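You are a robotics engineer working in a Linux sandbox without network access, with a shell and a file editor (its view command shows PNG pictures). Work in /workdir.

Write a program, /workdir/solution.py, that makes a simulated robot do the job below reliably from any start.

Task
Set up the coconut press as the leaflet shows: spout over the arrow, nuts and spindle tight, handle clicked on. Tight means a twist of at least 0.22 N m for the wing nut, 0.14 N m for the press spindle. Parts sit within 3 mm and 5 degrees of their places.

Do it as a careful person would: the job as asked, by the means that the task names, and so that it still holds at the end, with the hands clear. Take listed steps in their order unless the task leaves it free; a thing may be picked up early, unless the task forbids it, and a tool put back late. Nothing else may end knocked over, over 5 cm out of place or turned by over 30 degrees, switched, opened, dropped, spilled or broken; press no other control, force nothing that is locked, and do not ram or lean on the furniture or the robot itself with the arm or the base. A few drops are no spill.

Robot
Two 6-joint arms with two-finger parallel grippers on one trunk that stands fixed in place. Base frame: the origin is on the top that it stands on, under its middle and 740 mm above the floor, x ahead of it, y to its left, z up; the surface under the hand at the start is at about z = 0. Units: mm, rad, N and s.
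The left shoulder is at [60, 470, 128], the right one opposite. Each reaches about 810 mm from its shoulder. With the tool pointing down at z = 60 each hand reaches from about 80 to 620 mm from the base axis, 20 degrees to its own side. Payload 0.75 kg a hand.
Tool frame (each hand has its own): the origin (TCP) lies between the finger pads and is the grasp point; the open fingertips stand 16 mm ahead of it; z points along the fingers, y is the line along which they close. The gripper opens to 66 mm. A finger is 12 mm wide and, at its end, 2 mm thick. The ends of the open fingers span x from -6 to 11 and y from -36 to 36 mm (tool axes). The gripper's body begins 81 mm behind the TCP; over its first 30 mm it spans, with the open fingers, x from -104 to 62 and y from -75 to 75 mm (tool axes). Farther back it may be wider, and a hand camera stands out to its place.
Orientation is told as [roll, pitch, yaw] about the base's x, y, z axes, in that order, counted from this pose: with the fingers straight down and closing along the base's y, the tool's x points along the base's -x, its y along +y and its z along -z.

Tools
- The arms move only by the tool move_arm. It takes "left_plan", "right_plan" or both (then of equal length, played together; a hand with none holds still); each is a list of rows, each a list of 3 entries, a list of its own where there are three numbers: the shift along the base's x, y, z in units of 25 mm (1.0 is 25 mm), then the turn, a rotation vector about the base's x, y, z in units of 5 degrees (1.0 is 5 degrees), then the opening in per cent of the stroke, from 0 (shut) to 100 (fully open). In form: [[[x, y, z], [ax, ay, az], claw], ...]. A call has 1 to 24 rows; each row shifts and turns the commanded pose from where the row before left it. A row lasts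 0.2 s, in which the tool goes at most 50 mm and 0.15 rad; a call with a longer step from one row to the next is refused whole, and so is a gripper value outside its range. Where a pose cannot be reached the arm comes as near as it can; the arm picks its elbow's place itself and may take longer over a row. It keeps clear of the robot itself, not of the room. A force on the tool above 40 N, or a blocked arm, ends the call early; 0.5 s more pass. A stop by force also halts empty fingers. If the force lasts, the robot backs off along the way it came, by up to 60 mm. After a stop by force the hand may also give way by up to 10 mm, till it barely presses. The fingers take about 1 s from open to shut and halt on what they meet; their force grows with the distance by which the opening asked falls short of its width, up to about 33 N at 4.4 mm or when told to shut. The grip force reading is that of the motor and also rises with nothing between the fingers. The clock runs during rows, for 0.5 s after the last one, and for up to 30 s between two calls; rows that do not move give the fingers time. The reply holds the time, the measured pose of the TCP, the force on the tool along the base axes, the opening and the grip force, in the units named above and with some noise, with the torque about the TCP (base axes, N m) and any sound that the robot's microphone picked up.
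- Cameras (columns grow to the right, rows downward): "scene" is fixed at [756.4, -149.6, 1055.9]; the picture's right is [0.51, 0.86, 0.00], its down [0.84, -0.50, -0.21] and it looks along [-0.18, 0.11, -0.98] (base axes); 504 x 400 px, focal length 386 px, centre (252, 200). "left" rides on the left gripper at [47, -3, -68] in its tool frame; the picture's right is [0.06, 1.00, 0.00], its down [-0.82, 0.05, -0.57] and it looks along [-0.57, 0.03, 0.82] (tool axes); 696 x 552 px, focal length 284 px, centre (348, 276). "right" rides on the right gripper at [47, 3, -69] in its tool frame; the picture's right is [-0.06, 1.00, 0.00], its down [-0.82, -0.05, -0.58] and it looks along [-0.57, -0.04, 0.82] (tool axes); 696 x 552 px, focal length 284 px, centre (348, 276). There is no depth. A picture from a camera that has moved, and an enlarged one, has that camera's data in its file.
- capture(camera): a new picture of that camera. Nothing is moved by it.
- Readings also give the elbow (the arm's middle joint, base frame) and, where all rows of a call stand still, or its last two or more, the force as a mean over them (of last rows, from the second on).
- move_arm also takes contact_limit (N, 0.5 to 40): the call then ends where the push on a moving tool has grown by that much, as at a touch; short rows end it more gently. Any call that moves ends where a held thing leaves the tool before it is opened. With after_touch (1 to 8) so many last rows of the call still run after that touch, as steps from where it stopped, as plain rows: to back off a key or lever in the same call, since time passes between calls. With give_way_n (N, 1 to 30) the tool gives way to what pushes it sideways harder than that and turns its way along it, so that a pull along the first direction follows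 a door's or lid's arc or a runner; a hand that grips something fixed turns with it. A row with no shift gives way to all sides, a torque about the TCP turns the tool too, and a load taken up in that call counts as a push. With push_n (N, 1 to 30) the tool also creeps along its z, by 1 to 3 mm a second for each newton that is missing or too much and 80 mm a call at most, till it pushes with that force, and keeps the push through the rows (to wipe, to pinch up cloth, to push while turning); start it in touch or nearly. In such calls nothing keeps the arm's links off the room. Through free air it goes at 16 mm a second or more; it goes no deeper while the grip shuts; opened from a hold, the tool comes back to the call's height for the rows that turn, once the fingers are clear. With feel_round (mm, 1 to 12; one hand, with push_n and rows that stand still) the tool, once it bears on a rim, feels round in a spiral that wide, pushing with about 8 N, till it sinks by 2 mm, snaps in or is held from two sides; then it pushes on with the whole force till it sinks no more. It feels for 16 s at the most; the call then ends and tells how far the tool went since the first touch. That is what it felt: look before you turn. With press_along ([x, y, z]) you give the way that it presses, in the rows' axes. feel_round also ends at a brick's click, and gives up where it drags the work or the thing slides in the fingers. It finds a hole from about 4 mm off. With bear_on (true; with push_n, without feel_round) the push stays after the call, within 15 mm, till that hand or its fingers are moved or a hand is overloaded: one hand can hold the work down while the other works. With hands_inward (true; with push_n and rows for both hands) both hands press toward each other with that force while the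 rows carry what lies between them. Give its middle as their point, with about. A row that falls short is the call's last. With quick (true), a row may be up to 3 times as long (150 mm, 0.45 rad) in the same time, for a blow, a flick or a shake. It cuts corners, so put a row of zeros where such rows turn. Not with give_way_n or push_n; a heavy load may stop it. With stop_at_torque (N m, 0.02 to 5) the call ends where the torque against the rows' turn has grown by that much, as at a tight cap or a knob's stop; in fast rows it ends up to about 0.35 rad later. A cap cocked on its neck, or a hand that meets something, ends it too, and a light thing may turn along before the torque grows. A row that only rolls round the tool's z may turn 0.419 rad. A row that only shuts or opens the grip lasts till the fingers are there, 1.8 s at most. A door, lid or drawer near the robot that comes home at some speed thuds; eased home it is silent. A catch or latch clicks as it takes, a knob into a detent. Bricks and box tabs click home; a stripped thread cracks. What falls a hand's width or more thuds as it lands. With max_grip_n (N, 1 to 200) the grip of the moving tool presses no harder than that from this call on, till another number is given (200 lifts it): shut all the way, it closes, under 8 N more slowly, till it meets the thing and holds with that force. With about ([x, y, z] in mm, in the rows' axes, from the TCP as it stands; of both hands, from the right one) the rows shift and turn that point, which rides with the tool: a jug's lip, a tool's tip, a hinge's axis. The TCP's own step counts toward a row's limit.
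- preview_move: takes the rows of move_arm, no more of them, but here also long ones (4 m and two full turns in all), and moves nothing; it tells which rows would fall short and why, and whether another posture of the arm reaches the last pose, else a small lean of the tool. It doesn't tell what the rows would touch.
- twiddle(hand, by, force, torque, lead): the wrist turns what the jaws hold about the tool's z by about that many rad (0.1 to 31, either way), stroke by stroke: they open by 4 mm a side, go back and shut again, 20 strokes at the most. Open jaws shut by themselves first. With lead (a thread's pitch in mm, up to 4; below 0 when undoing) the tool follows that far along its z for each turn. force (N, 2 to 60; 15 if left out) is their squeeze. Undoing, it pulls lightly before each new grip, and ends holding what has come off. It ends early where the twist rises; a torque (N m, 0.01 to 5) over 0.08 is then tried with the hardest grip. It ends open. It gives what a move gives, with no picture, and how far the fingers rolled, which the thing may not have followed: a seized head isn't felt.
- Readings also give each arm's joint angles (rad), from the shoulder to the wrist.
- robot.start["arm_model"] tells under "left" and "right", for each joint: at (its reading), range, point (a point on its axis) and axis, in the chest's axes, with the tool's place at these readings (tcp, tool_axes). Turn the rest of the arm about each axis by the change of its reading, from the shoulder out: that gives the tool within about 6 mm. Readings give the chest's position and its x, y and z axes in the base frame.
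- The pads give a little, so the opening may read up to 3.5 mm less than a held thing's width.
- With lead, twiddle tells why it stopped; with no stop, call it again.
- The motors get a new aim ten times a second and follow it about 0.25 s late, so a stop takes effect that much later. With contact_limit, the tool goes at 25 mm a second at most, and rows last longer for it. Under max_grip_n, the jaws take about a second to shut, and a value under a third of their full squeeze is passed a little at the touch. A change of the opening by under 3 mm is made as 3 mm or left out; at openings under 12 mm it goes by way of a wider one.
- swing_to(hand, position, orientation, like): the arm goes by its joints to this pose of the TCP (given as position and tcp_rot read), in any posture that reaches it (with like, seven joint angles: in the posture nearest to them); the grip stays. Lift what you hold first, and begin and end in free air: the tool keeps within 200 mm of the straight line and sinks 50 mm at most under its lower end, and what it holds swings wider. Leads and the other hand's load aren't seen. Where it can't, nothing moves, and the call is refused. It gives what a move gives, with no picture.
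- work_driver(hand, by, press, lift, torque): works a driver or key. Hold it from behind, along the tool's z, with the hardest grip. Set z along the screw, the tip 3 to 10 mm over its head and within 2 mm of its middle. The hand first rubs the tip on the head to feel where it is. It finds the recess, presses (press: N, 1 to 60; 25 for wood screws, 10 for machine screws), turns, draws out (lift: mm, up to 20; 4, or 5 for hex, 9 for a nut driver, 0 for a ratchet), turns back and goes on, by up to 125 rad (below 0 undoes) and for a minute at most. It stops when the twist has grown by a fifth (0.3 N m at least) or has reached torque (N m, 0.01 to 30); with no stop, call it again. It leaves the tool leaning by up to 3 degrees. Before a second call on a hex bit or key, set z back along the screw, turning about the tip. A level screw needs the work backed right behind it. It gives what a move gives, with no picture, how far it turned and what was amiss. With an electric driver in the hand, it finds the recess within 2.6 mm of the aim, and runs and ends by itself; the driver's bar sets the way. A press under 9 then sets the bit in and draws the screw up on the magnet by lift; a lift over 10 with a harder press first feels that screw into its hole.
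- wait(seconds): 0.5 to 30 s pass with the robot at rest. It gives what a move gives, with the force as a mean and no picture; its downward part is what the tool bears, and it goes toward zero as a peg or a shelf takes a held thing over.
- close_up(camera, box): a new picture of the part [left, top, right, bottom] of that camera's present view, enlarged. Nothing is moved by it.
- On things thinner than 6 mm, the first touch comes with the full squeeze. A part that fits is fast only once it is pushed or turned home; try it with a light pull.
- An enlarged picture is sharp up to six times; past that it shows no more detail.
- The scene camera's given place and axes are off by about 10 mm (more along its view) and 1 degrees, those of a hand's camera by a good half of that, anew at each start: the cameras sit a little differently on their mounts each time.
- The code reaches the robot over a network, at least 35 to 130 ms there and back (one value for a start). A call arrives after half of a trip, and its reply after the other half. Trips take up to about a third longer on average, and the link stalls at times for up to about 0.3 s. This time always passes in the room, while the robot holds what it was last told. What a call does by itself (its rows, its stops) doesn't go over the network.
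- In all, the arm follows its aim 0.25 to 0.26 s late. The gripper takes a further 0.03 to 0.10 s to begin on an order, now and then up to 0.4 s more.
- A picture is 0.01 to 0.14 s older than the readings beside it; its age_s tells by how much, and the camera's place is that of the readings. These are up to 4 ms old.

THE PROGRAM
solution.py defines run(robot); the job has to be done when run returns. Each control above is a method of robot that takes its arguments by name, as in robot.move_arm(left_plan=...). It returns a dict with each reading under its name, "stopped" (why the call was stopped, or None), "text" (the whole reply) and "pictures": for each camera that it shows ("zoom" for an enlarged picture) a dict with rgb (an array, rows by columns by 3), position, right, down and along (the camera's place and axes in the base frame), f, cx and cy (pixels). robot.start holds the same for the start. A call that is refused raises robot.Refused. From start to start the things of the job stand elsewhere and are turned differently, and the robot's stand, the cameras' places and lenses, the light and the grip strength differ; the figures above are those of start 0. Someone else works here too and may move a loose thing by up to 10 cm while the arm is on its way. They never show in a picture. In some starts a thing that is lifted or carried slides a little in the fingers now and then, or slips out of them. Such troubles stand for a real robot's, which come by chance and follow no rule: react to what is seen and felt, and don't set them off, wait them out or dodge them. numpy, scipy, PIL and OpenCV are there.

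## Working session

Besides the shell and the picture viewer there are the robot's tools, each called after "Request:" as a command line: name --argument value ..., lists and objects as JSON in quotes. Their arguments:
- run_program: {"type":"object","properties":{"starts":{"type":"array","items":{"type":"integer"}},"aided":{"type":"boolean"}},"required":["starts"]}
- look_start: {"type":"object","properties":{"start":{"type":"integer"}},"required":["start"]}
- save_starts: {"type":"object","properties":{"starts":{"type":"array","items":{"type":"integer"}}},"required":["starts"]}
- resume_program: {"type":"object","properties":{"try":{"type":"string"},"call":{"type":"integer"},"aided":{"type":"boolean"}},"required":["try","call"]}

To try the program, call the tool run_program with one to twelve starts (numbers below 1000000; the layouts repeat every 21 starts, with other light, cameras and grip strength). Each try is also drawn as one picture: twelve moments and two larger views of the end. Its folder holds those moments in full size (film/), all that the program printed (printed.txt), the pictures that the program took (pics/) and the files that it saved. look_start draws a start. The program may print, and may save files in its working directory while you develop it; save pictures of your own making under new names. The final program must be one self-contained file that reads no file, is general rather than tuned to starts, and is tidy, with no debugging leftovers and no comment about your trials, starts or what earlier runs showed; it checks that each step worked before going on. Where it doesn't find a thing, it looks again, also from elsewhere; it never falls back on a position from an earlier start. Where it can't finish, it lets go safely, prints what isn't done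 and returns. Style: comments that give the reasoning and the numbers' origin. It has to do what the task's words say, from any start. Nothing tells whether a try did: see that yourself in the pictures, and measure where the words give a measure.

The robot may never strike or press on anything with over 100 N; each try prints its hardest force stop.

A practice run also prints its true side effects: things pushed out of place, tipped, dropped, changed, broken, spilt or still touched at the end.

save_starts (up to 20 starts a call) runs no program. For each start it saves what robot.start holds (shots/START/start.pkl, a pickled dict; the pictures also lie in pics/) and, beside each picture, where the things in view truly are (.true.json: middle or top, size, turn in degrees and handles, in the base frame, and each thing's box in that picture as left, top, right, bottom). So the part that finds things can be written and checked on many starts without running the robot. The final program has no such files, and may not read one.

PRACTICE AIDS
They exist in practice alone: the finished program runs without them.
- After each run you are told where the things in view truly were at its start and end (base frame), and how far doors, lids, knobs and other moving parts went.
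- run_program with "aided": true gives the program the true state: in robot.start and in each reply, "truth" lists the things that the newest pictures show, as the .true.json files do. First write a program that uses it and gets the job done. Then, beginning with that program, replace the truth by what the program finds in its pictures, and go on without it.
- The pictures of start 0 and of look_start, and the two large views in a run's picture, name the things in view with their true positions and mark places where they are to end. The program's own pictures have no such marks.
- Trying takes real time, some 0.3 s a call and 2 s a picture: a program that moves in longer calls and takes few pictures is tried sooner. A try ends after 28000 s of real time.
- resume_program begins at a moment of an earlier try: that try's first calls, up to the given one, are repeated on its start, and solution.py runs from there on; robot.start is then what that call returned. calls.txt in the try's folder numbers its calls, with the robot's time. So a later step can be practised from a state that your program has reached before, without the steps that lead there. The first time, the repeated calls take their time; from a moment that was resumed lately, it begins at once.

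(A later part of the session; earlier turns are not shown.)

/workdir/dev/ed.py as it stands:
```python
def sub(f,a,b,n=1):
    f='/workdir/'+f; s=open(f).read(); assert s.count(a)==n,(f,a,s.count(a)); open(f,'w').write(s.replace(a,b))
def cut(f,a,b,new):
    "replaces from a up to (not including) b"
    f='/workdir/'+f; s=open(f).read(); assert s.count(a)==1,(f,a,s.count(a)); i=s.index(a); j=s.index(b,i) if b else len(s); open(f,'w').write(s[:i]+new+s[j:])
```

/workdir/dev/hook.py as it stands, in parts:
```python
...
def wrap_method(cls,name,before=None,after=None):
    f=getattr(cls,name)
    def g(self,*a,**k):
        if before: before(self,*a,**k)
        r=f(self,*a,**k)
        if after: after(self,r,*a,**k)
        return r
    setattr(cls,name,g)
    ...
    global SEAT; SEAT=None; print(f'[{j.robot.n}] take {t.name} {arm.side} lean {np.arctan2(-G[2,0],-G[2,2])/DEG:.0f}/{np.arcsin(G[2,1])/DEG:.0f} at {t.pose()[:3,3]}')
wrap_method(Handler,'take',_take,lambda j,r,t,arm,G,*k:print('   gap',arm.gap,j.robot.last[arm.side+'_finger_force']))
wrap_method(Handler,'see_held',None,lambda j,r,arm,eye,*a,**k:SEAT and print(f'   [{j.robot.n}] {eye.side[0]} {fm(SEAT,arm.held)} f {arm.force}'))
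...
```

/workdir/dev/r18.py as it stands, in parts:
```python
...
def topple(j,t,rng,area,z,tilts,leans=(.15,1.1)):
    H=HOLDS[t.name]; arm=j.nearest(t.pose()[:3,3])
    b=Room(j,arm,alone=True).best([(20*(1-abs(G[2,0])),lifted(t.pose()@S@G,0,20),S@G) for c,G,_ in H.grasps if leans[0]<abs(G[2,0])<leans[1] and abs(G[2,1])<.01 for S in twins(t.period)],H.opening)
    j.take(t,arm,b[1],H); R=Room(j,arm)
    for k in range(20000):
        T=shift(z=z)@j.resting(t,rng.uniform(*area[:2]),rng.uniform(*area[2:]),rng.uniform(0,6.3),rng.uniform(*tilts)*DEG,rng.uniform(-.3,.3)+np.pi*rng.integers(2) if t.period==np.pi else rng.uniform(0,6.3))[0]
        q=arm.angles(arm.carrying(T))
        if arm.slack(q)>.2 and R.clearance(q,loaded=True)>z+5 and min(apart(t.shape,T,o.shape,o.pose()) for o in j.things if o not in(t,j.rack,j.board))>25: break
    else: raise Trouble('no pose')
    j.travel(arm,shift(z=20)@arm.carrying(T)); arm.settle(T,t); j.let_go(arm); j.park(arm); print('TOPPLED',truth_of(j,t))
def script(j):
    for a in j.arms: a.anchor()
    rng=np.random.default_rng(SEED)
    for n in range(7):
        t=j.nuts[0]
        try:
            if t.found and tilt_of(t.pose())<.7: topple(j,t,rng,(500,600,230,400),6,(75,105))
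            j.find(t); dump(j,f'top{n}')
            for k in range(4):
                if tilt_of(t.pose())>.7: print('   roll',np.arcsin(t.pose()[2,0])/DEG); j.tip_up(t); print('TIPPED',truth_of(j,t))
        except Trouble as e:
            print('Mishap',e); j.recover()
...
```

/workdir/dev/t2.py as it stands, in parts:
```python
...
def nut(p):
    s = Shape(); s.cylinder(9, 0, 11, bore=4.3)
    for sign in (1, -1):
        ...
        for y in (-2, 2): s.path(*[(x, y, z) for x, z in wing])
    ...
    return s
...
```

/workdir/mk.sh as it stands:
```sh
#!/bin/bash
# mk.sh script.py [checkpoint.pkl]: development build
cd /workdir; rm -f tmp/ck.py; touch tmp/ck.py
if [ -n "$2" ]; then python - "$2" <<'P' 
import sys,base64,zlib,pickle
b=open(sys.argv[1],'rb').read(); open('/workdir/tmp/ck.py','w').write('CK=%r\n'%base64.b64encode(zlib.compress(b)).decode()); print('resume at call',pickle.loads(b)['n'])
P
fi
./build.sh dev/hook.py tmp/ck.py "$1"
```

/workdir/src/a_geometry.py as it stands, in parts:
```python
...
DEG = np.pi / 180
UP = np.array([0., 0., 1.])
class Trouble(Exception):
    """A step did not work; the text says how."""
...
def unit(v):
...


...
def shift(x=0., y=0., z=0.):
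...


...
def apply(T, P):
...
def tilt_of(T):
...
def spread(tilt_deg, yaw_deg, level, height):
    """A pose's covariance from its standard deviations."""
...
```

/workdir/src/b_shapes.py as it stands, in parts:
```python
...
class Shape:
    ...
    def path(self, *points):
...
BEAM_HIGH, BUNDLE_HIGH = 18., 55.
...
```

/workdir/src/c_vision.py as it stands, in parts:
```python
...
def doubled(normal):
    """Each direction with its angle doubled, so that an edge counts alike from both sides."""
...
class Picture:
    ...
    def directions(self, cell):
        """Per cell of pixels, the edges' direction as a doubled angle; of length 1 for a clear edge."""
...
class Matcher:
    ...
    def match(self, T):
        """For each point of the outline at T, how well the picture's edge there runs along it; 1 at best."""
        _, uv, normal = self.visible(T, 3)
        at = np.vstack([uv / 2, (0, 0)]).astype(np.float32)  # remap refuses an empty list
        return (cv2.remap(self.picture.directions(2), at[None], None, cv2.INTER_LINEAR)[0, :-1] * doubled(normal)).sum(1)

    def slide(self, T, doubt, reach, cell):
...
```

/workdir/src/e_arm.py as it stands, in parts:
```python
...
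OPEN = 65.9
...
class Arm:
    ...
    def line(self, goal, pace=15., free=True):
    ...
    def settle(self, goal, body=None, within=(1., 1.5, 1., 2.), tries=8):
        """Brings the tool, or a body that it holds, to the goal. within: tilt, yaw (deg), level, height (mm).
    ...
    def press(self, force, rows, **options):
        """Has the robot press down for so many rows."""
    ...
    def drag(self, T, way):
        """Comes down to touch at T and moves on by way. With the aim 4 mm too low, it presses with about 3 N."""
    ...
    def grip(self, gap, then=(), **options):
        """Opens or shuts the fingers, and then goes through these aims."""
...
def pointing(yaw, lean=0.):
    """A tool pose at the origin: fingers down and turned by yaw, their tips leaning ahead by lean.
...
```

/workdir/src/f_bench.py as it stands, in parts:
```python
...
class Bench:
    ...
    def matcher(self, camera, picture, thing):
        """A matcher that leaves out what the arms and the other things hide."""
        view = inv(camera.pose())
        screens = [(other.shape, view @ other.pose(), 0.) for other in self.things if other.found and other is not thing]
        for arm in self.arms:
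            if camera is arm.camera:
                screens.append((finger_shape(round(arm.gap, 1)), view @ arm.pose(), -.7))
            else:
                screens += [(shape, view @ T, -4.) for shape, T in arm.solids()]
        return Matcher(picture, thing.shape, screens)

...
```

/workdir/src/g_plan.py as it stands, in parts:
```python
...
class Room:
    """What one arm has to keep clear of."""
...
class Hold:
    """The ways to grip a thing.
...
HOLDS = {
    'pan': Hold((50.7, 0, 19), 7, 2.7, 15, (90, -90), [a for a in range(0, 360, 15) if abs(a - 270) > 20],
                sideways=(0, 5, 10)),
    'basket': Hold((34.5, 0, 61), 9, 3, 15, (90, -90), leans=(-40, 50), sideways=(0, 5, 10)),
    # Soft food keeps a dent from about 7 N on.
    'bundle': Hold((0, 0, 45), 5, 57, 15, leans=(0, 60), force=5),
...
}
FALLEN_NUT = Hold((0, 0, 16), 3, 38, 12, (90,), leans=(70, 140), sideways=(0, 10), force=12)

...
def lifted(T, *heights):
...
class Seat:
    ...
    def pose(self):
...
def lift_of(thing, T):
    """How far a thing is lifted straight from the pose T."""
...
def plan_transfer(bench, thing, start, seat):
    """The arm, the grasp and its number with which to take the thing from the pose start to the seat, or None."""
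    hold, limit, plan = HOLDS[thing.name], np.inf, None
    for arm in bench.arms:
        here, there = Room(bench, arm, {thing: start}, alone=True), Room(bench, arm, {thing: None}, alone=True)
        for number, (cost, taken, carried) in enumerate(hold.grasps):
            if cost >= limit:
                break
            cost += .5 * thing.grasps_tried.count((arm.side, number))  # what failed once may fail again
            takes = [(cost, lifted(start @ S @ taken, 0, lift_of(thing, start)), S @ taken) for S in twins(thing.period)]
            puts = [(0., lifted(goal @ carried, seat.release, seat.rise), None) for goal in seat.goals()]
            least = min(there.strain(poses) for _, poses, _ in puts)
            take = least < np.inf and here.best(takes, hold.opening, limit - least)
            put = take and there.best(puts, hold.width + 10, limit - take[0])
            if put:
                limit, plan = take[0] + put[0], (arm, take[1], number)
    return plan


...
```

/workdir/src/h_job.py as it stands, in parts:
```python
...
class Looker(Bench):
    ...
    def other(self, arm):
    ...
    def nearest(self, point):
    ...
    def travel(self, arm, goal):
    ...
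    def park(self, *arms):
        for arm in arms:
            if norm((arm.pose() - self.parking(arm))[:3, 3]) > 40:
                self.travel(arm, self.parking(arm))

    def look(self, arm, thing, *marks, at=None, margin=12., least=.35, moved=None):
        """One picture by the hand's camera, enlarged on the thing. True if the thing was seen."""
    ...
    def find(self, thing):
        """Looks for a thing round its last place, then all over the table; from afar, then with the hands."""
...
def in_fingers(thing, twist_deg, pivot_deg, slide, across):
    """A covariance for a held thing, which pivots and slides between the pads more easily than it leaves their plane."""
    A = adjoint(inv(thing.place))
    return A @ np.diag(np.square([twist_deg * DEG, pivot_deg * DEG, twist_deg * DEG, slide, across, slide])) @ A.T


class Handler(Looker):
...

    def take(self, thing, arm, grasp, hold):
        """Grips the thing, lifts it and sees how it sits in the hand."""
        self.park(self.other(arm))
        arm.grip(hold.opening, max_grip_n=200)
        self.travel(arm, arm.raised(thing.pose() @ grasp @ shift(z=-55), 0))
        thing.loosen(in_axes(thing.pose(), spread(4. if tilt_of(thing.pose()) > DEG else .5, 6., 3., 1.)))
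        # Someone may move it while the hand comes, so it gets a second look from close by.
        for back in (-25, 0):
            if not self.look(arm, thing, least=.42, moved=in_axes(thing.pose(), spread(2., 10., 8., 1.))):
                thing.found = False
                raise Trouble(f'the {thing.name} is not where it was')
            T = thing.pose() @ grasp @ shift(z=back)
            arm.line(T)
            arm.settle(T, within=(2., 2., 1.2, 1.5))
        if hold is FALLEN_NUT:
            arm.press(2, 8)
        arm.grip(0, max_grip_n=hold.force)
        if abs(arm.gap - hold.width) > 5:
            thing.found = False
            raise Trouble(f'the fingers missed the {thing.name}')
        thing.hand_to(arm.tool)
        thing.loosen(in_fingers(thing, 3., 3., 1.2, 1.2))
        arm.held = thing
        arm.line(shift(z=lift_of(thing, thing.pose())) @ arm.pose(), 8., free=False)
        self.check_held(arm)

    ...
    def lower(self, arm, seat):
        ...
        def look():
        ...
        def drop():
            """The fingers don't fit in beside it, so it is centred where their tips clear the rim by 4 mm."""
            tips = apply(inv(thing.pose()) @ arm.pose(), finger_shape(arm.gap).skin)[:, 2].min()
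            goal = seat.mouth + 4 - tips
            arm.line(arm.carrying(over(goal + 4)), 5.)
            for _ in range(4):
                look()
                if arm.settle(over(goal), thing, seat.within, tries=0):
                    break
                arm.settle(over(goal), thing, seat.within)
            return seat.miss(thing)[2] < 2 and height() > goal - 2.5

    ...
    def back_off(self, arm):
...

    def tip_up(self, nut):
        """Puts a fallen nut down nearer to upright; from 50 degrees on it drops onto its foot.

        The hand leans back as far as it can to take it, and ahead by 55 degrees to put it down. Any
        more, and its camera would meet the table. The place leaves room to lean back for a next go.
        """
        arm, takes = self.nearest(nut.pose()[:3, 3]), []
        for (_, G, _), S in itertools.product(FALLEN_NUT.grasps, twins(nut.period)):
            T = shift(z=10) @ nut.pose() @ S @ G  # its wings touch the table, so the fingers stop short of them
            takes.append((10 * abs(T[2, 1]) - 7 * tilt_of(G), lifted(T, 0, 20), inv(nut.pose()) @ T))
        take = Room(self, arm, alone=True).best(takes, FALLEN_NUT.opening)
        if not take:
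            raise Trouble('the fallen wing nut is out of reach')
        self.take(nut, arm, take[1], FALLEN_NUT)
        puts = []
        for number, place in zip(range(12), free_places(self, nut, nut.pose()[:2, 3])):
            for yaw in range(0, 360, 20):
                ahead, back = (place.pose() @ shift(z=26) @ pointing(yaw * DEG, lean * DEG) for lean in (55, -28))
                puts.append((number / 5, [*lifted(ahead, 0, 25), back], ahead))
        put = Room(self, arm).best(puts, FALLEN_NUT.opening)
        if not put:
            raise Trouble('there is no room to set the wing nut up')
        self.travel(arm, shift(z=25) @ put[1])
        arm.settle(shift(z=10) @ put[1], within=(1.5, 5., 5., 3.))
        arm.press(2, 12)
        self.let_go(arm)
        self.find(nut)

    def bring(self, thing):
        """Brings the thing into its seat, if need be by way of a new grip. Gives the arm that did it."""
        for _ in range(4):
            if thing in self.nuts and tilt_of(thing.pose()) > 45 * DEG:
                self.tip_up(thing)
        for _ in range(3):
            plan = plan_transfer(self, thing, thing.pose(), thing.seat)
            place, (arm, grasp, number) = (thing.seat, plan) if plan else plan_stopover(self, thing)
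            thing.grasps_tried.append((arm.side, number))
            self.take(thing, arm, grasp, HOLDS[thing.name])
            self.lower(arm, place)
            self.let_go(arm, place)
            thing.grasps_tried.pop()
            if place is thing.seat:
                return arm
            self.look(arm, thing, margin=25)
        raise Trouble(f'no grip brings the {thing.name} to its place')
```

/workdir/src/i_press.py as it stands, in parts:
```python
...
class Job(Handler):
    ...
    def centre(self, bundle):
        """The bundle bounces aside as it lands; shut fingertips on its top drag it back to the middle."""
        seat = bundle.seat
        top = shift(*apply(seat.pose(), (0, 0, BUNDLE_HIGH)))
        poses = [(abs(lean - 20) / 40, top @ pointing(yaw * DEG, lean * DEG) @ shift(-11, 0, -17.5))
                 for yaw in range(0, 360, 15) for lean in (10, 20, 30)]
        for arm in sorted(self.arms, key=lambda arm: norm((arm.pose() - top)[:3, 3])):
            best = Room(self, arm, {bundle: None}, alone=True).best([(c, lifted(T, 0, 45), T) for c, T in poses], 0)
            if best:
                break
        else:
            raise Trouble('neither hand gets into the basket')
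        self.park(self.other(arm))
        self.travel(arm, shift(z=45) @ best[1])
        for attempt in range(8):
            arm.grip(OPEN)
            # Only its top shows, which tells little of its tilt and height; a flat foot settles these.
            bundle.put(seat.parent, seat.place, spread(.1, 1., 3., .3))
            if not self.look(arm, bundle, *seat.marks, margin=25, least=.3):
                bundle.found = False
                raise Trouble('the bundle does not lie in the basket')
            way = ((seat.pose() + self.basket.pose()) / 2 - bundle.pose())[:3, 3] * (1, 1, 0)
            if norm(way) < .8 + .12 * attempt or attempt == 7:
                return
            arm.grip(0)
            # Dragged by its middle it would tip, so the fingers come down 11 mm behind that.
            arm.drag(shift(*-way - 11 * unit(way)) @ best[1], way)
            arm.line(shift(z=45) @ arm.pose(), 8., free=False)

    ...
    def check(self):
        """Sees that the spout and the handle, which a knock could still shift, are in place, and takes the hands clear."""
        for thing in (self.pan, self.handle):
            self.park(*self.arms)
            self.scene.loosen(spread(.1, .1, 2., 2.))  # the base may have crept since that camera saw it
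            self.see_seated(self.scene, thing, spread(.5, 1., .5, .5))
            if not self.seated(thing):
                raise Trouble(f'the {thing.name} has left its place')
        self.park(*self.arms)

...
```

```bash
cd /workdir && cat > tmp/e.py <<'E'
import sys; sys.path.insert(0,'dev')
from ed import *
sub('src/h_job.py','''    def tip_up(self, nut):
''','''    def level(self, nut):
        """A nut that lies on one wing would roll over in the grip; a touch on the raised wing lays it on both."""
        arm, side = self.nearest(nut.pose()[:3, 3]), np.sign(nut.pose()[2, 0])
        turn = self.come_to_touch([arm], nut, apply(nut.pose(), (15 * side, 0, 19)))[1]
        arm.grip(OPEN)
        if self.look(arm, nut, moved=spread(3., 3., 5., 5.)):
            arm.grip(0)
            T = shift(*apply(nut.pose(), (15 * side, 0, 19)) + 8 * UP) @ turn
            arm.line(T, 8.)
            arm.settle(T, within=(2., 3., 1.5, 3.))
            arm.press(2, 12)
            self.back_off(arm)
        self.find(nut)

    def tip_up(self, nut):
''')
sub('src/h_job.py','''    def level(self, nut):
''','''    def come_to_touch(self, arms, thing, point):
        """Takes the first arm that can over this point of the thing.

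        Gives that arm and the pose of its tool with which the shut fingertips touch the origin.
        """
        turns = [(abs(lean - 20) / 40, pointing(yaw * DEG, lean * DEG) @ shift(-11, 0, -17.5))
                 for yaw in range(0, 360, 15) for lean in (10, 20, 30)]
        for arm in arms:
            best = Room(self, arm, {thing: None}, alone=True).best(
                [(cost, lifted(shift(*point) @ turn, 0, 45), turn) for cost, turn in turns], 0)
            if best:
                self.park(self.other(arm))
                self.travel(arm, shift(*point + 45 * UP) @ best[1])
                return arm, best[1]
        raise Trouble(f'neither hand gets at the {thing.name}')

    def level(self, nut):
''')
sub('src/h_job.py','''        for _ in range(4):
            if thing in self.nuts and tilt_of(thing.pose()) > 45 * DEG:
                self.tip_up(thing)
''','''        for _ in range(6):
            if thing in self.nuts and tilt_of(thing.pose()) > 45 * DEG:
                (self.tip_up if tilt_of(thing.pose()) > 105 * DEG else self.level)(thing)
''')
# one way to choose the arm for both uses
sub('src/h_job.py','''    def come_to_touch(self, arms, thing, point):
        """Takes the first arm that can over this point of the thing.

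        Gives that arm''','''    def come_to_touch(self, thing, point):
        """Takes a hand over this point of the thing.

        Gives its arm''')
sub('src/h_job.py','''        for arm in arms:
            best = Room(self, arm, {thing: None}''','''        for arm in sorted(self.arms, key=lambda arm: norm(arm.pose()[:3, 3] - point)):
            best = Room(self, arm, {thing: None}''')
sub('src/h_job.py','''        arm, side = self.nearest(nut.pose()[:3, 3]), np.sign(nut.pose()[2, 0])
        turn = self.come_to_touch([arm], nut, apply(nut.pose(), (15 * side, 0, 19)))[1]
''','''        wing = (15 * np.sign(nut.pose()[2, 0]), 0, 19)
        arm, turn = self.come_to_touch(nut, apply(nut.pose(), wing))
''')
sub('src/h_job.py','shift(*apply(nut.pose(), (15 * side, 0, 19)) + 8 * UP)','shift(*apply(nut.pose(), wing) + 8 * UP)')
cut('src/i_press.py','        top = shift(*apply(seat.pose(), (0, 0, BUNDLE_HIGH)))','        for attempt in range(8):','''        top = apply(seat.pose(), (0, 0, BUNDLE_HIGH))
        arm, turn = self.come_to_touch(bundle, top)
''')
sub('src/i_press.py','arm.drag(shift(*-way - 11 * unit(way)) @ best[1], way)','arm.drag(shift(*top - way - 11 * unit(way)) @ turn, way)')
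sub('src/c_vision.py','''        return (cv2.remap(self.picture.directions(2), at[None], None, cv2.INTER_LINEAR)[0, :-1] * doubled(normal)).sum(1)
''','''        directions = cv2.remap(self.picture.directions(2), at[None], None, cv2.INTER_LINEAR)[0, :-1]
        return (directions * doubled(normal)).sum(1)
''')
sub('src/f_bench.py','''[(other.shape, view @ other.pose(), 0.) for other in self.things if other.found and other is not thing]''','''[(t.shape, view @ t.pose(), 0.) for t in self.things if t.found and t is not thing]''')
sub('src/g_plan.py','''    hold, limit, plan = HOLDS[thing.name], np.inf, None
''','''    hold, lift, limit, plan = HOLDS[thing.name], lift_of(thing, start), np.inf, None
''')
sub('src/g_plan.py','lifted(start @ S @ taken, 0, lift_of(thing, start))','lifted(start @ S @ taken, 0, lift)')
sub('src/h_job.py','"""A covariance for a held thing, which pivots and slides between the pads more easily than it leaves their plane."""','"""A covariance for a held thing, which pivots and slides between the pads but hardly leaves their plane."""')
sub('src/i_press.py','"""Sees that the spout and the handle, which a knock could still shift, are in place, and takes the hands clear."""','"""Takes the hands clear and sees that the spout and the handle, which a knock could shift, are in place."""')
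s=open('dev/r18.py').read()
s=s.replace("j.tip_up(t); print","(j.tip_up if tilt_of(t.pose())>105*DEG else j.level)(t); print").replace("(75,105)","(72,88)").replace("rng.uniform(-.3,.3)","rng.choice([-.35,.35])").replace("SEED=2","SEED=3").replace("400),6,","400),4,")
open('dev/r18.py','w').write(s)
E
python tmp/e.py; ./mk.sh dev/r18.py runs/043_start22/ck_0prep.pkl
```

```text
resume at call 86
2307 solution.py
```

Request:
resume_program --try "043_start22" --call 86 --aided true

```text
start 22: the program ran to its end; ended at 1262 s after 557 calls; force stops 0; side effects: none; picture: runs/055_start22/film.png
truly, at the start (base frame, mm): coconut press base middle [530.0, 59.0, 80.0], turned 88.0 degrees; drip pan middle [599.0, -180.0, 23.0], turned 90.0 degrees; pierced basket middle [399.0, -335.0, 45.0], turned -38.0 degrees; grated coconut bundle middle [646.0, -292.0, 38.0], turned 78.0 degrees; pressing plate middle [527.0, -306.0, 28.0], turned 15.0 degrees; cross beam middle [656.0, 329.0, 41.0], turned 92.0 degrees; wing nut middle [578.0, 262.0, 40.0], turned 92.0 degrees; wing nut middle [576.0, 336.0, 40.0], turned 92.0 degrees; press spindle middle [493.0, 404.0, 49.0], turned 92.0 degrees; red press handle middle [477.0, 293.0, 37.0], turned 92.0 degrees; coconut press leaflet middle [178.0, 41.0, 133.0], turned 88.0 degrees; press parts board middle [530.0, -235.0, 5.0], turned 90.0 degrees; press parts rack middle [555.0, 346.0, 15.0], turned 92.0 degrees
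truly, at the end (base frame, mm): coconut press base middle [349.0, 27.0, 80.0], turned 88.0 degrees; drip pan middle [599.0, -180.0, 23.0], turned 90.0 degrees; pierced basket middle [399.0, -335.0, 45.0], turned -38.0 degrees; grated coconut bundle middle [646.0, -292.0, 38.0], turned 78.0 degrees; pressing plate middle [527.0, -306.0, 28.0], turned 15.0 degrees; cross beam middle [656.0, 329.0, 41.0], turned 92.0 degrees; wing nut middle [578.0, 262.0, 40.0], turned 92.0 degrees; wing nut middle [597.0, 405.0, 37.0], turned -118.0 degrees; press spindle middle [493.0, 404.0, 49.0], turned 92.0 degrees; red press handle middle [477.0, 293.0, 37.0], turned 92.0 degrees; press parts rack middle [555.0, 346.0, 15.0], turned 92.0 degrees; press parts board middle [530.0, -235.0, 5.0], turned 90.0 degrees
```

```bash
cd /workdir && cut -c1-160 runs/055_start22/printed.txt | grep -vE "sees|pressed|roll|done at|find|found" | head -90
```

```text
[88] take wing nut left lean 35/0 at [576.9 334.2  29. ]
   gap 36.8 32.9
Mishap no pose
[103] recover
   to free place [540. 320.  29.]
   [109] l tilt 2.4 yaw 0.3 off 3.6 h 32.0 xy [-2.  -3.5] f [ 4.2 -0.9 -1.6]
   [112] l tilt 0.4 yaw 0.4 off 0.6 h 5.3 xy [ 0.  -0.5] f [-0.8 -0.4  0.4]
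   [117] l tilt 0.3 yaw -0.1 off 1.2 h 0.2 xy [-0.6 -1.1] f [ 1.4 -0.8 -0.6]
[122] take wing nut left lean 55/0 at [541.3 319.2  29.6]
   gap 36.8 32.6
TOPPLED [([578.0, 262.0, 40.0], 92.0, 0), ([571.0, 407.0, 37.0], -165.0, 90)]
TIPPED [([578.0, 262.0, 40.0], 92.0, 0), ([573.0, 408.0, 37.0], -134.0, 90)]
TIPPED [([578.0, 262.0, 40.0], 92.0, 0), ([572.0, 406.0, 37.0], -127.0, 90)]
TIPPED [([578.0, 262.0, 40.0], 92.0, 0), ([576.0, 410.0, 37.0], -126.0, 90)]
TIPPED [([578.0, 262.0, 40.0], 92.0, 0), ([575.0, 407.0, 37.0], -125.0, 90)]
TIPPED [([578.0, 262.0, 40.0], 92.0, 0), ([578.0, 411.0, 37.0], -124.0, 90)]
TIPPED [([578.0, 262.0, 40.0], 92.0, 0), ([578.0, 408.0, 37.0], -121.0, 90)]
TIPPED [([578.0, 262.0, 40.0], 92.0, 0), ([582.0, 412.0, 37.0], -120.0, 90)]
TIPPED [([578.0, 262.0, 40.0], 92.0, 0), ([582.0, 409.0, 37.0], -120.0, 90)]
TIPPED [([578.0, 262.0, 40.0], 92.0, 0), ([582.0, 408.0, 37.0], -118.0, 90)]
TIPPED [([578.0, 262.0, 40.0], 92.0, 0), ([586.0, 412.0, 37.0], -117.0, 90)]
TIPPED [([578.0, 262.0, 40.0], 92.0, 0), ([585.0, 408.0, 37.0], -121.0, 90)]
TIPPED [([578.0, 262.0, 40.0], 92.0, 0), ([589.0, 412.0, 37.0], -120.0, 90)]
TIPPED [([578.0, 262.0, 40.0], 92.0, 0), ([587.0, 407.0, 37.0], -121.0, 90)]
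TIPPED [([578.0, 262.0, 40.0], 92.0, 0), ([588.0, 407.0, 37.0], -119.0, 90)]
TIPPED [([578.0, 262.0, 40.0], 92.0, 0), ([590.0, 412.0, 37.0], -119.0, 90)]
TIPPED [([578.0, 262.0, 40.0], 92.0, 0), ([591.0, 412.0, 37.0], -119.0, 90)]
TIPPED [([578.0, 262.0, 40.0], 92.0, 0), ([589.0, 407.0, 37.0], -120.0, 90)]
TIPPED [([578.0, 262.0, 40.0], 92.0, 0), ([589.0, 406.0, 37.0], -118.0, 90)]
TIPPED [([578.0, 262.0, 40.0], 92.0, 0), ([592.0, 410.0, 37.0], -118.0, 90)]
TIPPED [([578.0, 262.0, 40.0], 92.0, 0), ([591.0, 405.0, 37.0], -118.0, 90)]
TIPPED [([578.0, 262.0, 40.0], 92.0, 0), ([595.0, 409.0, 37.0], -118.0, 90)]
TIPPED [([578.0, 262.0, 40.0], 92.0, 0), ([593.0, 404.0, 37.0], -119.0, 90)]
TIPPED [([578.0, 262.0, 40.0], 92.0, 0), ([597.0, 409.0, 37.0], -118.0, 90)]
TIPPED [([578.0, 262.0, 40.0], 92.0, 0), ([597.0, 405.0, 37.0], -118.0, 90)]
                                                                                                                                                                
```

```bash
cd /workdir && cat > tmp/e.py <<'E'
import sys; sys.path.insert(0,'dev')
from ed import *
cut('src/h_job.py','    def come_to_touch(','    def tip_up(self','')
sub('src/h_job.py','(self.tip_up if tilt_of(thing.pose()) > 105 * DEG else self.level)(thing)','self.tip_up(thing)')
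sub('src/h_job.py','''        self.take(nut, arm, take[1], FALLEN_NUT)
''','''        if tilt_of(nut.pose()) < 105 * DEG:
            # Lying on one wing, it would roll over in the grip; a fingertip on each wing lays it on both.
            above = shift(z=8) @ nut.pose() @ shift(z=1.5) @ take[1]
            arm.grip(27)
            self.travel(arm, above)
            arm.settle(above, within=(2., 3., 1.5, 3.))
            arm.press(2, 12)
            self.back_off(arm)
            return self.find(nut)
        self.take(nut, arm, take[1], FALLEN_NUT)
''')
sub('src/g_plan.py','Hold((0, 0, 16), 3, 38, 12, (90,), leans=(70, 140), sideways=(0, 10), force=12)','Hold((0, 0, 17), 3, 38, 12, (90,), leans=(70, 140), sideways=(0, 20), force=12)')
cut('src/i_press.py','        top = apply(seat.pose(), (0, 0, BUNDLE_HIGH))','        for attempt in range(8):','''        top = shift(*apply(seat.pose(), (0, 0, BUNDLE_HIGH)))
        poses = [(abs(lean - 20) / 40, top @ pointing(yaw * DEG, lean * DEG) @ shift(-11, 0, -17.5))
                 for yaw in range(0, 360, 15) for lean in (10, 20, 30)]
        for arm in sorted(self.arms, key=lambda arm: norm((arm.pose() - top)[:3, 3])):
            best = Room(self, arm, {bundle: None}, alone=True).best([(c, lifted(T, 0, 45), T) for c, T in poses], 0)
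            if best:
                break
        else:
            raise Trouble('neither hand gets into the basket')
        self.park(self.other(arm))
        self.travel(arm, shift(z=45) @ best[1])
''')
sub('src/i_press.py','arm.drag(shift(*top - way - 11 * unit(way)) @ turn, way)','arm.drag(shift(*-way - 11 * unit(way)) @ best[1], way)')
s=open('dev/r18.py').read()
s=s.replace("(j.tip_up if tilt_of(t.pose())>105*DEG else j.level)(t); print","j.tip_up(t); print").replace("(72,88)","(68,88)").replace(">z+5",">z+2")
open('dev/r18.py','w').write(s)
E
python tmp/e.py; ./mk.sh dev/r18.py runs/055_start22/ck_top1.pkl
```

```text
resume at call 155
2295 solution.py
```

Request:
resume_program --try "055_start22" --call 155 --aided true

```text
start 22: the program ran to its end; ended at 1289 s after 457 calls; force stops 0; side effects: none; picture: runs/056_start22/film.png
truly, at the start (base frame, mm): coconut press base middle [530.0, 59.0, 80.0], turned 88.0 degrees; drip pan middle [599.0, -180.0, 23.0], turned 90.0 degrees; pierced basket middle [399.0, -335.0, 45.0], turned -38.0 degrees; grated coconut bundle middle [646.0, -292.0, 38.0], turned 78.0 degrees; pressing plate middle [527.0, -306.0, 28.0], turned 15.0 degrees; cross beam middle [656.0, 329.0, 41.0], turned 92.0 degrees; wing nut middle [578.0, 262.0, 40.0], turned 92.0 degrees; wing nut middle [576.0, 336.0, 40.0], turned 92.0 degrees; press spindle middle [493.0, 404.0, 49.0], turned 92.0 degrees; red press handle middle [477.0, 293.0, 37.0], turned 92.0 degrees; coconut press leaflet middle [178.0, 41.0, 133.0], turned 88.0 degrees; press parts board middle [530.0, -235.0, 5.0], turned 90.0 degrees; press parts rack middle [555.0, 346.0, 15.0], turned 92.0 degrees
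truly, at the end (base frame, mm): coconut press base middle [349.0, 27.0, 80.0], turned 88.0 degrees; drip pan middle [599.0, -180.0, 23.0], turned 90.0 degrees; pierced basket middle [399.0, -335.0, 45.0], turned -38.0 degrees; grated coconut bundle middle [646.0, -292.0, 38.0], turned 78.0 degrees; pressing plate middle [527.0, -306.0, 28.0], turned 15.0 degrees; cross beam middle [656.0, 329.0, 41.0], turned 92.0 degrees; wing nut middle [578.0, 261.0, 40.0], turned 92.0 degrees; wing nut middle [538.0, 313.0, 40.0], turned 156.0 degrees; press spindle middle [493.0, 403.0, 49.0], turned 92.0 degrees; red press handle middle [477.0, 293.0, 37.0], turned 92.0 degrees; press parts rack middle [555.0, 346.0, 15.0], turned 92.0 degrees; coconut press leaflet middle [178.0, 41.0, 133.0], turned 88.0 degrees; press parts board middle [530.0, -235.0, 5.0], turned 90.0 degrees
```

```bash
cd /workdir && cut -c1-160 runs/056_start22/printed.txt | grep -vE "sees|pressed|roll|done at|find|found" | sed 's/(\[578.0, 262.0, 40.0\], 92.0, 0), //' | head -70
```

```text
TIPPED [([572.0, 402.0, 37.0], -159.0, 90)]
TIPPED [([572.0, 402.0, 37.0], -159.0, 90)]
TIPPED [([573.0, 402.0, 37.0], -154.0, 90)]
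TIPPED [([573.0, 402.0, 37.0], -144.0, 90)]
TIPPED [([573.0, 402.0, 37.0], -144.0, 90)]
TIPPED [([570.0, 402.0, 37.0], -146.0, 122)]
[276] take wing nut left lean 115/0 at [578.7 394.5  42.3]
   gap 37.4 9.6
TIPPED [([546.0, 340.0, 37.0], 159.0, 122)]
[317] take wing nut left lean 115/0 at [546.1 331.8  42.3]
   gap 37.1 9.6
TIPPED [([545.0, 338.0, 37.0], 158.0, 122)]
[360] take wing nut left lean 115/0 at [544.8 329.5  42.3]
   gap 37.4 10.0
   [380] STOPPED stopped in row 18 (left hand): the held thing left the tool; the commanded pose is now the measured one
Mishap the left arm was stopped in row 18 (left hand): the held thing left the tool; the commanded pose is now the measured one
[381] recover
[393] take wing nut left lean 110/-20 at [537.2 340.4  42.3]
Mishap the fingers missed the wing nut
[408] recover
[420] take wing nut left lean 105/-0 at [544.6 341.   42.3]
   gap 37.4 9.9
TIPPED [([544.0, 338.0, 37.0], 155.0, 122)]
[452] take wing nut left lean 115/-0 at [543.5 330.3  42.3]
   gap 37.4 9.8
TIPPED [([544.0, 333.0, 37.0], 164.0, 122)]
[485] take wing nut left lean 90/-20 at [544.4 324.3  42.3]
Mishap the fingers missed the wing nut
[498] recover
[510] take wing nut left lean 80/0 at [551.4 321.   42.3]
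   gap 37.4 9.4
TIPPED [([537.0, 322.0, 40.0], 159.0, 0)]
[544] take wing nut left lean -50/0 at [541.2 321.9  29. ]
   gap 36.8 33.3
TOPPLED [([578.0, 261.0, 40.0], 92.0, 0), ([578.0, 354.0, 37.0], 146.0, 122)]
[577] take wing nut left lean 100/0 at [576.4 346.5  42.3]
   gap 37.4 9.2
TIPPED [([578.0, 261.0, 40.0], 92.0, 0), ([538.0, 313.0, 40.0], 156.0, 0)]
                                                                                                                                                                
```

```bash
cd /workdir && grep -E "gap 2[5-8]" runs/056_start22/trace.txt | awk '$4<14' | cut -c1-130 | head -50; head -30 runs/056_start22/printed.txt | cut -c1-170; tail -c 1500 runs/056_start22/calls.txt | head -5; grep -n "push_n" runs/056_start22/calls.txt | head -3 | cut -c1-400
```

```text
165 left rows 1 p [571.4 361.4 168.1] f [-1.2  0.6 -1.6] tq [-0.03, -0.01, 0.04] gap 26.7 0.0
168 left rows 11 p [575.4 421.2  70.6] f [ 7.5  1.2 -0.4] tq [0.08, 0.0, -0.04] gap 26.7 0.0
169 left rows 1 p [572.6 420.1  68.4] f [7.2 0.8 0.1] tq [-0.04, 0.07, -0.08] gap 26.7 0.0
170 left rows 1 p [569.8 419.7  69.1] f [ 0.2  0.8 -0.8] tq [-0.02, -0.04, 0.04] gap 26.7 0.0
171 left rows 12 p [572.  420.2  57.7] f [ 1.8 -0.3  2.5] tq [-0.02, 0.02, 0.08] gap 26.7 0.0
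173 left rows 5 p [575.7 436.4  93.7] f [-6.6 -0.7 -2.2] tq [-0.02, -0.04, -0.03] gap 26.7 0.1
176 left rows 1 p [299.2 495.6 256. ] f [-0.2  0.7  1.8] tq [-0.02, 0.01, -0.03] gap 26.7 0.1
179 left rows 1 p [574.8 359.6 163.2] f [ 2.6 -1.5 -0.4] tq [-0.02, 0.05, -0.04] gap 26.7 0.1
183 left rows 1 p [576.2 360.6 166.5] f [ 5.3 -1.8  1.1] tq [-0.03, -0.01, -0.02] gap 26.7 0.0
186 left rows 12 p [570.9 419.9  71.2] f [ 6.8 -0.1 -0.3] tq [-0.02, 0.02, -0.07] gap 26.7 0.0
187 left rows 12 p [571.8 420.1  61.7] f [ 1.6 -0.1  1.9] tq [0.04, 0.04, 0.0] gap 26.7 0.0
189 left rows 5 p [573.1 438.7 102.7] f [-0.7  0.  -2.5] tq [-0.03, -0.07, -0.05] gap 26.7 0.1
192 left rows 1 p [299.2 494.9 256.5] f [-0.8 -0.1  1.8] tq [0.0, 0.05, 0.06] gap 26.7 0.1
195 left rows 1 p [574.6 361.5 167.7] f [-7.5  1.5 -2. ] tq [-0.07, -0.07, 0.05] gap 26.7 0.1
199 left rows 1 p [575.1 362.5 168.5] f [-5.5  1.3 -2. ] tq [-0.02, -0.04, 0.03] gap 26.7 0.1
202 left rows 12 p [573.3 419.8  66.3] f [ 4.1  0.1 -1.2] tq [0.02, -0.04, -0.03] gap 26.7 0.1
203 left rows 1 p [570.2 421.   67.9] f [ 7.2  0.6 -1.8] tq [-0.04, -0.01, -0.03] gap 26.7 0.0
204 left rows 12 p [570.8 421.2  57.6] f [2.2 0.  0.7] tq [-0.02, 0.05, 0.0] gap 26.7 0.0
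206 left rows 5 p [572.  438.8  96.2] f [-1.9 -0.2 -1.5] tq [-0.02, -0.05, -0.01] gap 26.7 0.2
209 left rows 1 p [298.  495.3 258.3] f [-0.2 -0.6  0.9] tq [0.03, 0.02, 0.01] gap 26.7 0.1
212 left rows 1 p [572.5 363.2 158. ] f [-9.4  2.9 -3.1] tq [-0.04, -0.05, 0.02] gap 26.7 0.0
216 left rows 1 p [573.4 363.8 158. ] f [-8.7  1.6 -1.9] tq [-0.04, -0.07, 0.05] gap 26.7 0.1
219 left rows 13 p [574.6 420.4  68.9] f [ 7.4  1.3 -0.2] tq [0.01, -0.02, -0.07] gap 26.7 0.0
220 left rows 1 p [572.4 420.   71. ] f [ 6.3  0.6 -0.7] tq [0.04, 0.01, -0.05] gap 26.7 0.1
221 left rows 1 p [568.7 419.2  70.4] f [2.2 0.3 0.3] tq [-0.03, -0.01, 0.05] gap 26.7 0.0
222 left rows 12 p [569.2 419.7  56.6] f [ 1.4 -0.2  2.1] tq [0.01, 0.04, 0.03] gap 26.7 0.1
224 left rows 5 p [570.7 439.   94.8] f [-0.4 -0.6 -2. ] tq [-0.03, -0.07, -0.02] gap 26.7 0.1
227 left rows 1 p [299.9 495.  257. ] f [0.5 0.  1.6] tq [0.06, 0.05, 0.06] gap 26.7 0.1
230 left rows 1 p [576.5 361.  164.9] f [-0.7  0.  -2.1] tq [-0.07, -0.07, 0.03] gap 26.7 0.0
241 left rows 1 p [577.8 361.  164.6] f [ 8.4 -2.9  1.6] tq [0.01, 0.02, 0.06] gap 26.7 0.0
245 left rows 1 p [565.5 415.7  67.2] f [-4.4  0.4 -1. ] tq [0.08, 0.0, 0.04] gap 26.7 0.0
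246 left rows 1 p [566.1 418.3  65.8] f [-2.5 -0.1 -1.8] tq [-0.05, 0.01, -0.03] gap 26.7 0.1
247 left rows 1 p [566.8 417.3  66.7] f [-1.8  0.3 -1.5] tq [0.04, 0.02, 0.04] gap 26.7 0.2
248 left rows 12 p [572.2 417.3  59.8] f [ 0.5 -0.3  1.4] tq [0.02, 0.06, 0.02] gap 26.7 0.0
250 left rows 6 p [569.8 435.7 103.5] f [-0.6 -0.4 -1.9] tq [0.01, -0.07, -0.01] gap 26.7 0.1
253 left rows 1 p [300.  494.6 256.3] f [ 0.4 -0.7  1.3] tq [-0.01, 0.04, -0.03] gap 26.7 0.0
256 left rows 1 p [576.3 362.1 164.9] f [ 1.7  0.2 -1.2] tq [0.02, -0.04, -0.04] gap 26.7 0.0
260 left rows 1 p [577.5 362.3 168.8] f [ 8.5 -2.8  2.7] tq [0.03, 0.07, -0.04] gap 26.7 0.1
264 left rows 1 p [567.3 417.5  68.8] f [0.5 0.6 0. ] tq [0.01, 0.02, 0.03] gap 26.7 0.1
265 left rows 12 p [568.  417.4  55.1] f [-0.1  1.2  4.1] tq [0.02, 0.02, 0.05] gap 26.7 0.1
267 left rows 5 p [565.4 435.   95.1] f [-0.8  0.1 -2.6] tq [-0.01, -0.06, -0.04] gap 26.7 0.0
270 left rows 1 p [298.  493.6 256.2] f [0.8 0.8 2. ] tq [-0.06, 0.06, -0.05] gap 26.7 0.1
273 left rows 1 p [573.6 361.6 165.7] f [ 5.1 -1.8  0.8] tq [-0.05, 0.08, -0.06] gap 26.7 0.1
410 left rows 1 p [548.6 360.   53. ] f [-0.2  0.1 -1.1] tq [-0.03, -0.03, -0.04] gap 25.8 0.1
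411 left rows 5 p [554.3 365.7  95.1] f [-7.2  0.8 -0.9] tq [-0.05, -0.03, -0.06] gap 25.8 0.0
413 left rows 5 p [295.7 493.7 264.9] f [ 3.1 -0.8  1.7] tq [-0.05, -0.04, 0.02] gap 25.8 0.0
414 left rows 1 p [299.2 494.4 255.9] f [ 0.2 -1.   1.4] tq [0.02, 0.04, 0.06] gap 25.8 0.2
[157] find wing nut
   [164] left sees wing nut 0.72 n211 moved [0.  0.5 0.1] [-1.2 -0.5  1.7] err [ 3.6 -1.7  0.6] yaw 20.2 tilt 89.6/90
   found [577.5 390.7  37.5]  err [ 3.6 -1.7  0.6] yaw 20.2 tilt 89.6/90
== top0 done at call 164, sim 316s real 112s
   roll 20.741597381877742
   [172] pressed 2 {}
[173] find wing nut
   [181] left sees wing nut 0.70 n202 moved [ 0.1 -0.4 -0.7] [-1.4 -0.2  1.2] err [ 3.6 -1.1  0.6] yaw 20.4 tilt 89.7/90
   found [579.5 390.6  37.6]  err [ 3.6 -1.1  0.6] yaw 20.4 tilt 89.7/90
TIPPED [([578.0, 262.0, 40.0], 92.0, 0), ([572.0, 402.0, 37.0], -159.0, 90)]
   roll 20.80214443106091
   [188] pressed 2 {}
[189] find wing nut
   found [579.6 390.7  37.6]  err [ 3.7 -1.   0.7] yaw 20.3 tilt 89.6/90
TIPPED [([578.0, 262.0, 40.0], 92.0, 0), ([572.0, 402.0, 37.0], -159.0, 90)]
   roll 20.669555391805094
   [205] pressed 2 {}
[206] find wing nut
   found [581.  391.3  37.6]  err [ 3.1 -0.8  0.7] yaw 20.8 tilt 89.8/90
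TIPPED [([578.0, 262.0, 40.0], 92.0, 0), ([573.0, 402.0, 37.0], -154.0, 90)]
   roll 20.812663404119057
   [223] pressed 2 {}
[224] find wing nut
   found [584.  392.7  37.4]  err [ 4.5 -0.4  0.5] yaw 20.4 tilt 89.6/90
TIPPED [([578.0, 262.0, 40.0], 92.0, 0), ([573.0, 402.0, 37.0], -144.0, 90)]
[233] find wing nut
   found [583.9 392.4  37.7]  err [ 4.5 -0.7  0.8] yaw 20.4 tilt 89.5/90
== top1 done at call 240, sim 508s real 278s
   roll 20.681672546383492
   [249] pressed 2 {}
pture
545 1159.4 s move_arm
546 1164.9 s move_arm
547 1166.1 s move_arm
548 1166.1 s close_up
```

```bash
cd /workdir && cat > tmp/e.py <<'E'
import sys; sys.path.insert(0,'dev')
from ed import *
sub('src/h_job.py','''    def take(self, thing, arm, grasp, hold):
        """Grips the thing, lifts it and sees how it sits in the hand."""
        self.park(self.other(arm))
        arm.grip(hold.opening, max_grip_n=200)
''','''    def approach(self, thing, arm, grasp, opening):
        """Brings the open fingers to a grasp on the thing."""
        self.park(self.other(arm))
        arm.grip(opening, max_grip_n=200)
''')
sub('src/h_job.py','''        if hold is FALLEN_NUT:
            arm.press(2, 8)
''','''
    def take(self, thing, arm, hold):
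        """Grips the thing, lifts it and sees how it sits in the hand."""
''')
sub('src/h_job.py','''            self.take(thing, arm, grasp, HOLDS[thing.name])
''','''            self.approach(thing, arm, grasp, HOLDS[thing.name].opening)
            self.take(thing, arm, HOLDS[thing.name])
''')
cut('src/h_job.py','        if tilt_of(nut.pose()) < 105 * DEG:','        puts = []','''        self.approach(nut, arm, take[1], FALLEN_NUT.opening)
        if tilt_of(nut.pose()) < 105 * DEG:
            # Lying on one wing, it would roll over in the grip; a fingertip on each wing lays it on both.
            arm.grip(29)
            arm.press(3, 12)
            self.back_off(arm)
            return self.find(nut)
        arm.press(2, 10)
        self.take(nut, arm, FALLEN_NUT)
''')
sub('src/h_job.py','T = shift(z=10) @ nut.pose() @ S @ G','T = shift(z=14) @ nut.pose() @ S @ G')
sub('src/h_job.py','10 * abs(T[2, 1])','30 * abs(T[2, 1])')
sub('src/h_job.py','for lean in (55, -28))','for lean in (55, -40))')
sub('src/h_job.py','[*lifted(ahead, 0, 25), back]','lifted(ahead, 0, 25) + lifted(back, 25)')
sub('dev/hook.py',"wrap_method(Handler,'take',_take,lambda j,r,t,arm,G,*k:","wrap_method(Handler,'approach',_take)\nwrap_method(Handler,'take',None,lambda j,r,t,arm,*k:")
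sub('dev/r18.py',"j.take(t,arm,b[1],H)","j.approach(t,arm,b[1],H.opening); j.take(t,arm,H)")
E
python tmp/e.py; ./mk.sh dev/r18.py runs/055_start22/ck_top1.pkl
```

```text
resume at call 155
2297 solution.py
```

Request:
resume_program --try "055_start22" --call 155 --aided true

```text
start 22: the program ran to its end; ended at 1640 s after 625 calls; force stops 0; side effects: none; picture: runs/057_start22/film.png
truly, at the start (base frame, mm): coconut press base middle [530.0, 59.0, 80.0], turned 88.0 degrees; drip pan middle [599.0, -180.0, 23.0], turned 90.0 degrees; pierced basket middle [399.0, -335.0, 45.0], turned -38.0 degrees; grated coconut bundle middle [646.0, -292.0, 38.0], turned 78.0 degrees; pressing plate middle [527.0, -306.0, 28.0], turned 15.0 degrees; cross beam middle [656.0, 329.0, 41.0], turned 92.0 degrees; wing nut middle [578.0, 262.0, 40.0], turned 92.0 degrees; wing nut middle [576.0, 336.0, 40.0], turned 92.0 degrees; press spindle middle [493.0, 404.0, 49.0], turned 92.0 degrees; red press handle middle [477.0, 293.0, 37.0], turned 92.0 degrees; coconut press leaflet middle [178.0, 41.0, 133.0], turned 88.0 degrees; press parts board middle [530.0, -235.0, 5.0], turned 90.0 degrees; press parts rack middle [555.0, 346.0, 15.0], turned 92.0 degrees
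truly, at the end (base frame, mm): coconut press base middle [349.0, 27.0, 80.0], turned 88.0 degrees; drip pan middle [599.0, -180.0, 23.0], turned 90.0 degrees; pierced basket middle [399.0, -335.0, 45.0], turned -38.0 degrees; grated coconut bundle middle [646.0, -292.0, 38.0], turned 78.0 degrees; pressing plate middle [527.0, -306.0, 28.0], turned 15.0 degrees; cross beam middle [656.0, 329.0, 41.0], turned 92.0 degrees; wing nut middle [619.0, 299.0, 40.0], turned 113.0 degrees; wing nut middle [537.0, 319.0, 40.0], turned 165.0 degrees; press spindle middle [493.0, 403.0, 49.0], turned 96.0 degrees; red press handle middle [477.0, 293.0, 37.0], turned 92.0 degrees; press parts rack middle [555.0, 346.0, 15.0], turned 92.0 degrees; press parts board middle [530.0, -235.0, 5.0], turned 90.0 degrees
```

```bash
cd /workdir && cut -c1-160 runs/057_start22/printed.txt | grep -vE "sees|pressed|roll|done at|find|found" | sed 's/(\[578.0, 26..0, 40.0\], 92.0, 0), //' | head -70
```

```text
[164] take wing nut left lean 70/-20 at [577.6 390.9  37.5]
TIPPED [([572.0, 403.0, 37.0], -168.0, 122)]
[187] take wing nut left lean 70/0 at [576.6 393.2  42.3]
   gap 37.4 9.7
TIPPED [([539.0, 327.0, 40.0], 165.0, 0)]
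[222] take wing nut left lean -50/0 at [541.9 325.9  29. ]
   gap 36.8 33.1
TOPPLED [([578.0, 262.0, 40.0], 91.0, 0), ([577.0, 353.0, 37.0], 143.0, 122)]
[250] take wing nut left lean 100/-0 at [574.2 345.   42.2]
Mishap the fingers missed the wing nut
[268] recover
[280] take wing nut left lean 70/-20 at [574.3 337.3  37.7]
TIPPED [([578.0, 262.0, 40.0], 91.0, 0), ([587.0, 342.0, 37.0], 120.0, 122)]
[304] take wing nut left lean 115/0 at [581.4 336.3  42.3]
   gap 37.4 9.6
TIPPED [([578.0, 261.0, 40.0], 91.0, 0), ([542.0, 334.0, 37.0], 164.0, 122)]
[336] take wing nut left lean 110/0 at [542.8 324.8  42.3]
   gap 37.4 10.5
TIPPED [([578.0, 261.0, 40.0], 91.0, 0), ([544.0, 338.0, 37.0], 158.0, 122)]
[374] take wing nut left lean 110/-0 at [543.5 328.6  42.3]
   [390] STOPPED stopped in row 4 (left hand): the held thing left the tool; the commanded pose is now the measured one
Mishap the left arm was stopped in row 4 (left hand): the held thing left the tool; the commanded pose is now the measured one
[391] recover
[403] take wing nut left lean 80/-20 at [540.7 322.5  37.7]
TIPPED [([578.0, 261.0, 40.0], 91.0, 0), ([542.0, 332.0, 37.0], 160.0, 90)]
[431] take wing nut left lean 75/-20 at [540.6 321.3  37.7]
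TIPPED [([578.0, 261.0, 40.0], 91.0, 0), ([545.0, 331.0, 37.0], 159.0, 90)]
[455] take wing nut left lean 75/-20 at [543.7 320.   37.8]
TIPPED [([578.0, 261.0, 40.0], 91.0, 0), ([545.0, 329.0, 37.0], 162.0, 90)]
[482] take wing nut left lean 75/-20 at [543.9 318.3  37.7]
TIPPED [([578.0, 261.0, 40.0], 91.0, 0), ([546.0, 329.0, 37.0], 162.0, 90)]
[516] take wing nut left lean 75/-20 at [544.1 318.   37.8]
TIPPED [([578.0, 261.0, 40.0], 91.0, 0), ([549.0, 328.0, 37.0], 161.0, 90)]
[538] take wing nut left lean 70/20 at [546.9 317.   37.8]
TIPPED [([578.0, 261.0, 40.0], 91.0, 0), ([552.0, 330.0, 37.0], 165.0, 122)]
[560] take wing nut left lean 80/0 at [551.5 321.1  42.4]
Mishap the fingers missed the wing nut
[574] recover
[586] take wing nut left lean 115/20 at [562.1 305.2  37.7]
TIPPED [([578.0, 261.0, 40.0], 91.0, 0), ([562.0, 317.0, 37.0], 162.0, 90)]
[609] take wing nut left lean 115/20 at [560.8 305.4  37.7]
TIPPED [([578.0, 261.0, 40.0], 91.0, 0), ([561.0, 317.0, 37.0], 164.0, 90)]
[636] take wing nut left lean 70/-20 at [559.9 305.7  37.7]
TIPPED [([578.0, 261.0, 40.0], 91.0, 0), ([561.0, 316.0, 37.0], 172.0, 90)]
[658] take wing nut left lean 70/-20 at [561.5 303.9  37.7]
TIPPED [([578.0, 261.0, 40.0], 91.0, 0), ([562.0, 314.0, 37.0], 178.0, 90)]
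[694] take wing nut left lean 70/-20 at [563.8 301.7  37.7]
TIPPED [([578.0, 261.0, 40.0], 91.0, 0), ([563.0, 312.0, 37.0], -174.0, 90)]
[720] take wing nut left lean 70/-20 at [566.5 300.4  37.7]
TIPPED [([578.0, 261.0, 40.0], 91.0, 0), ([559.0, 315.0, 37.0], -176.0, 122)]
[745] take wing nut left lean 90/0 at [562.2 304.5  42.4]
   gap 37.4 10.4
TIPPED [([619.0, 299.0, 40.0], 113.0, 0), ([537.0, 319.0, 40.0], 165.0, 0)]
                                                                                                                                                                
```

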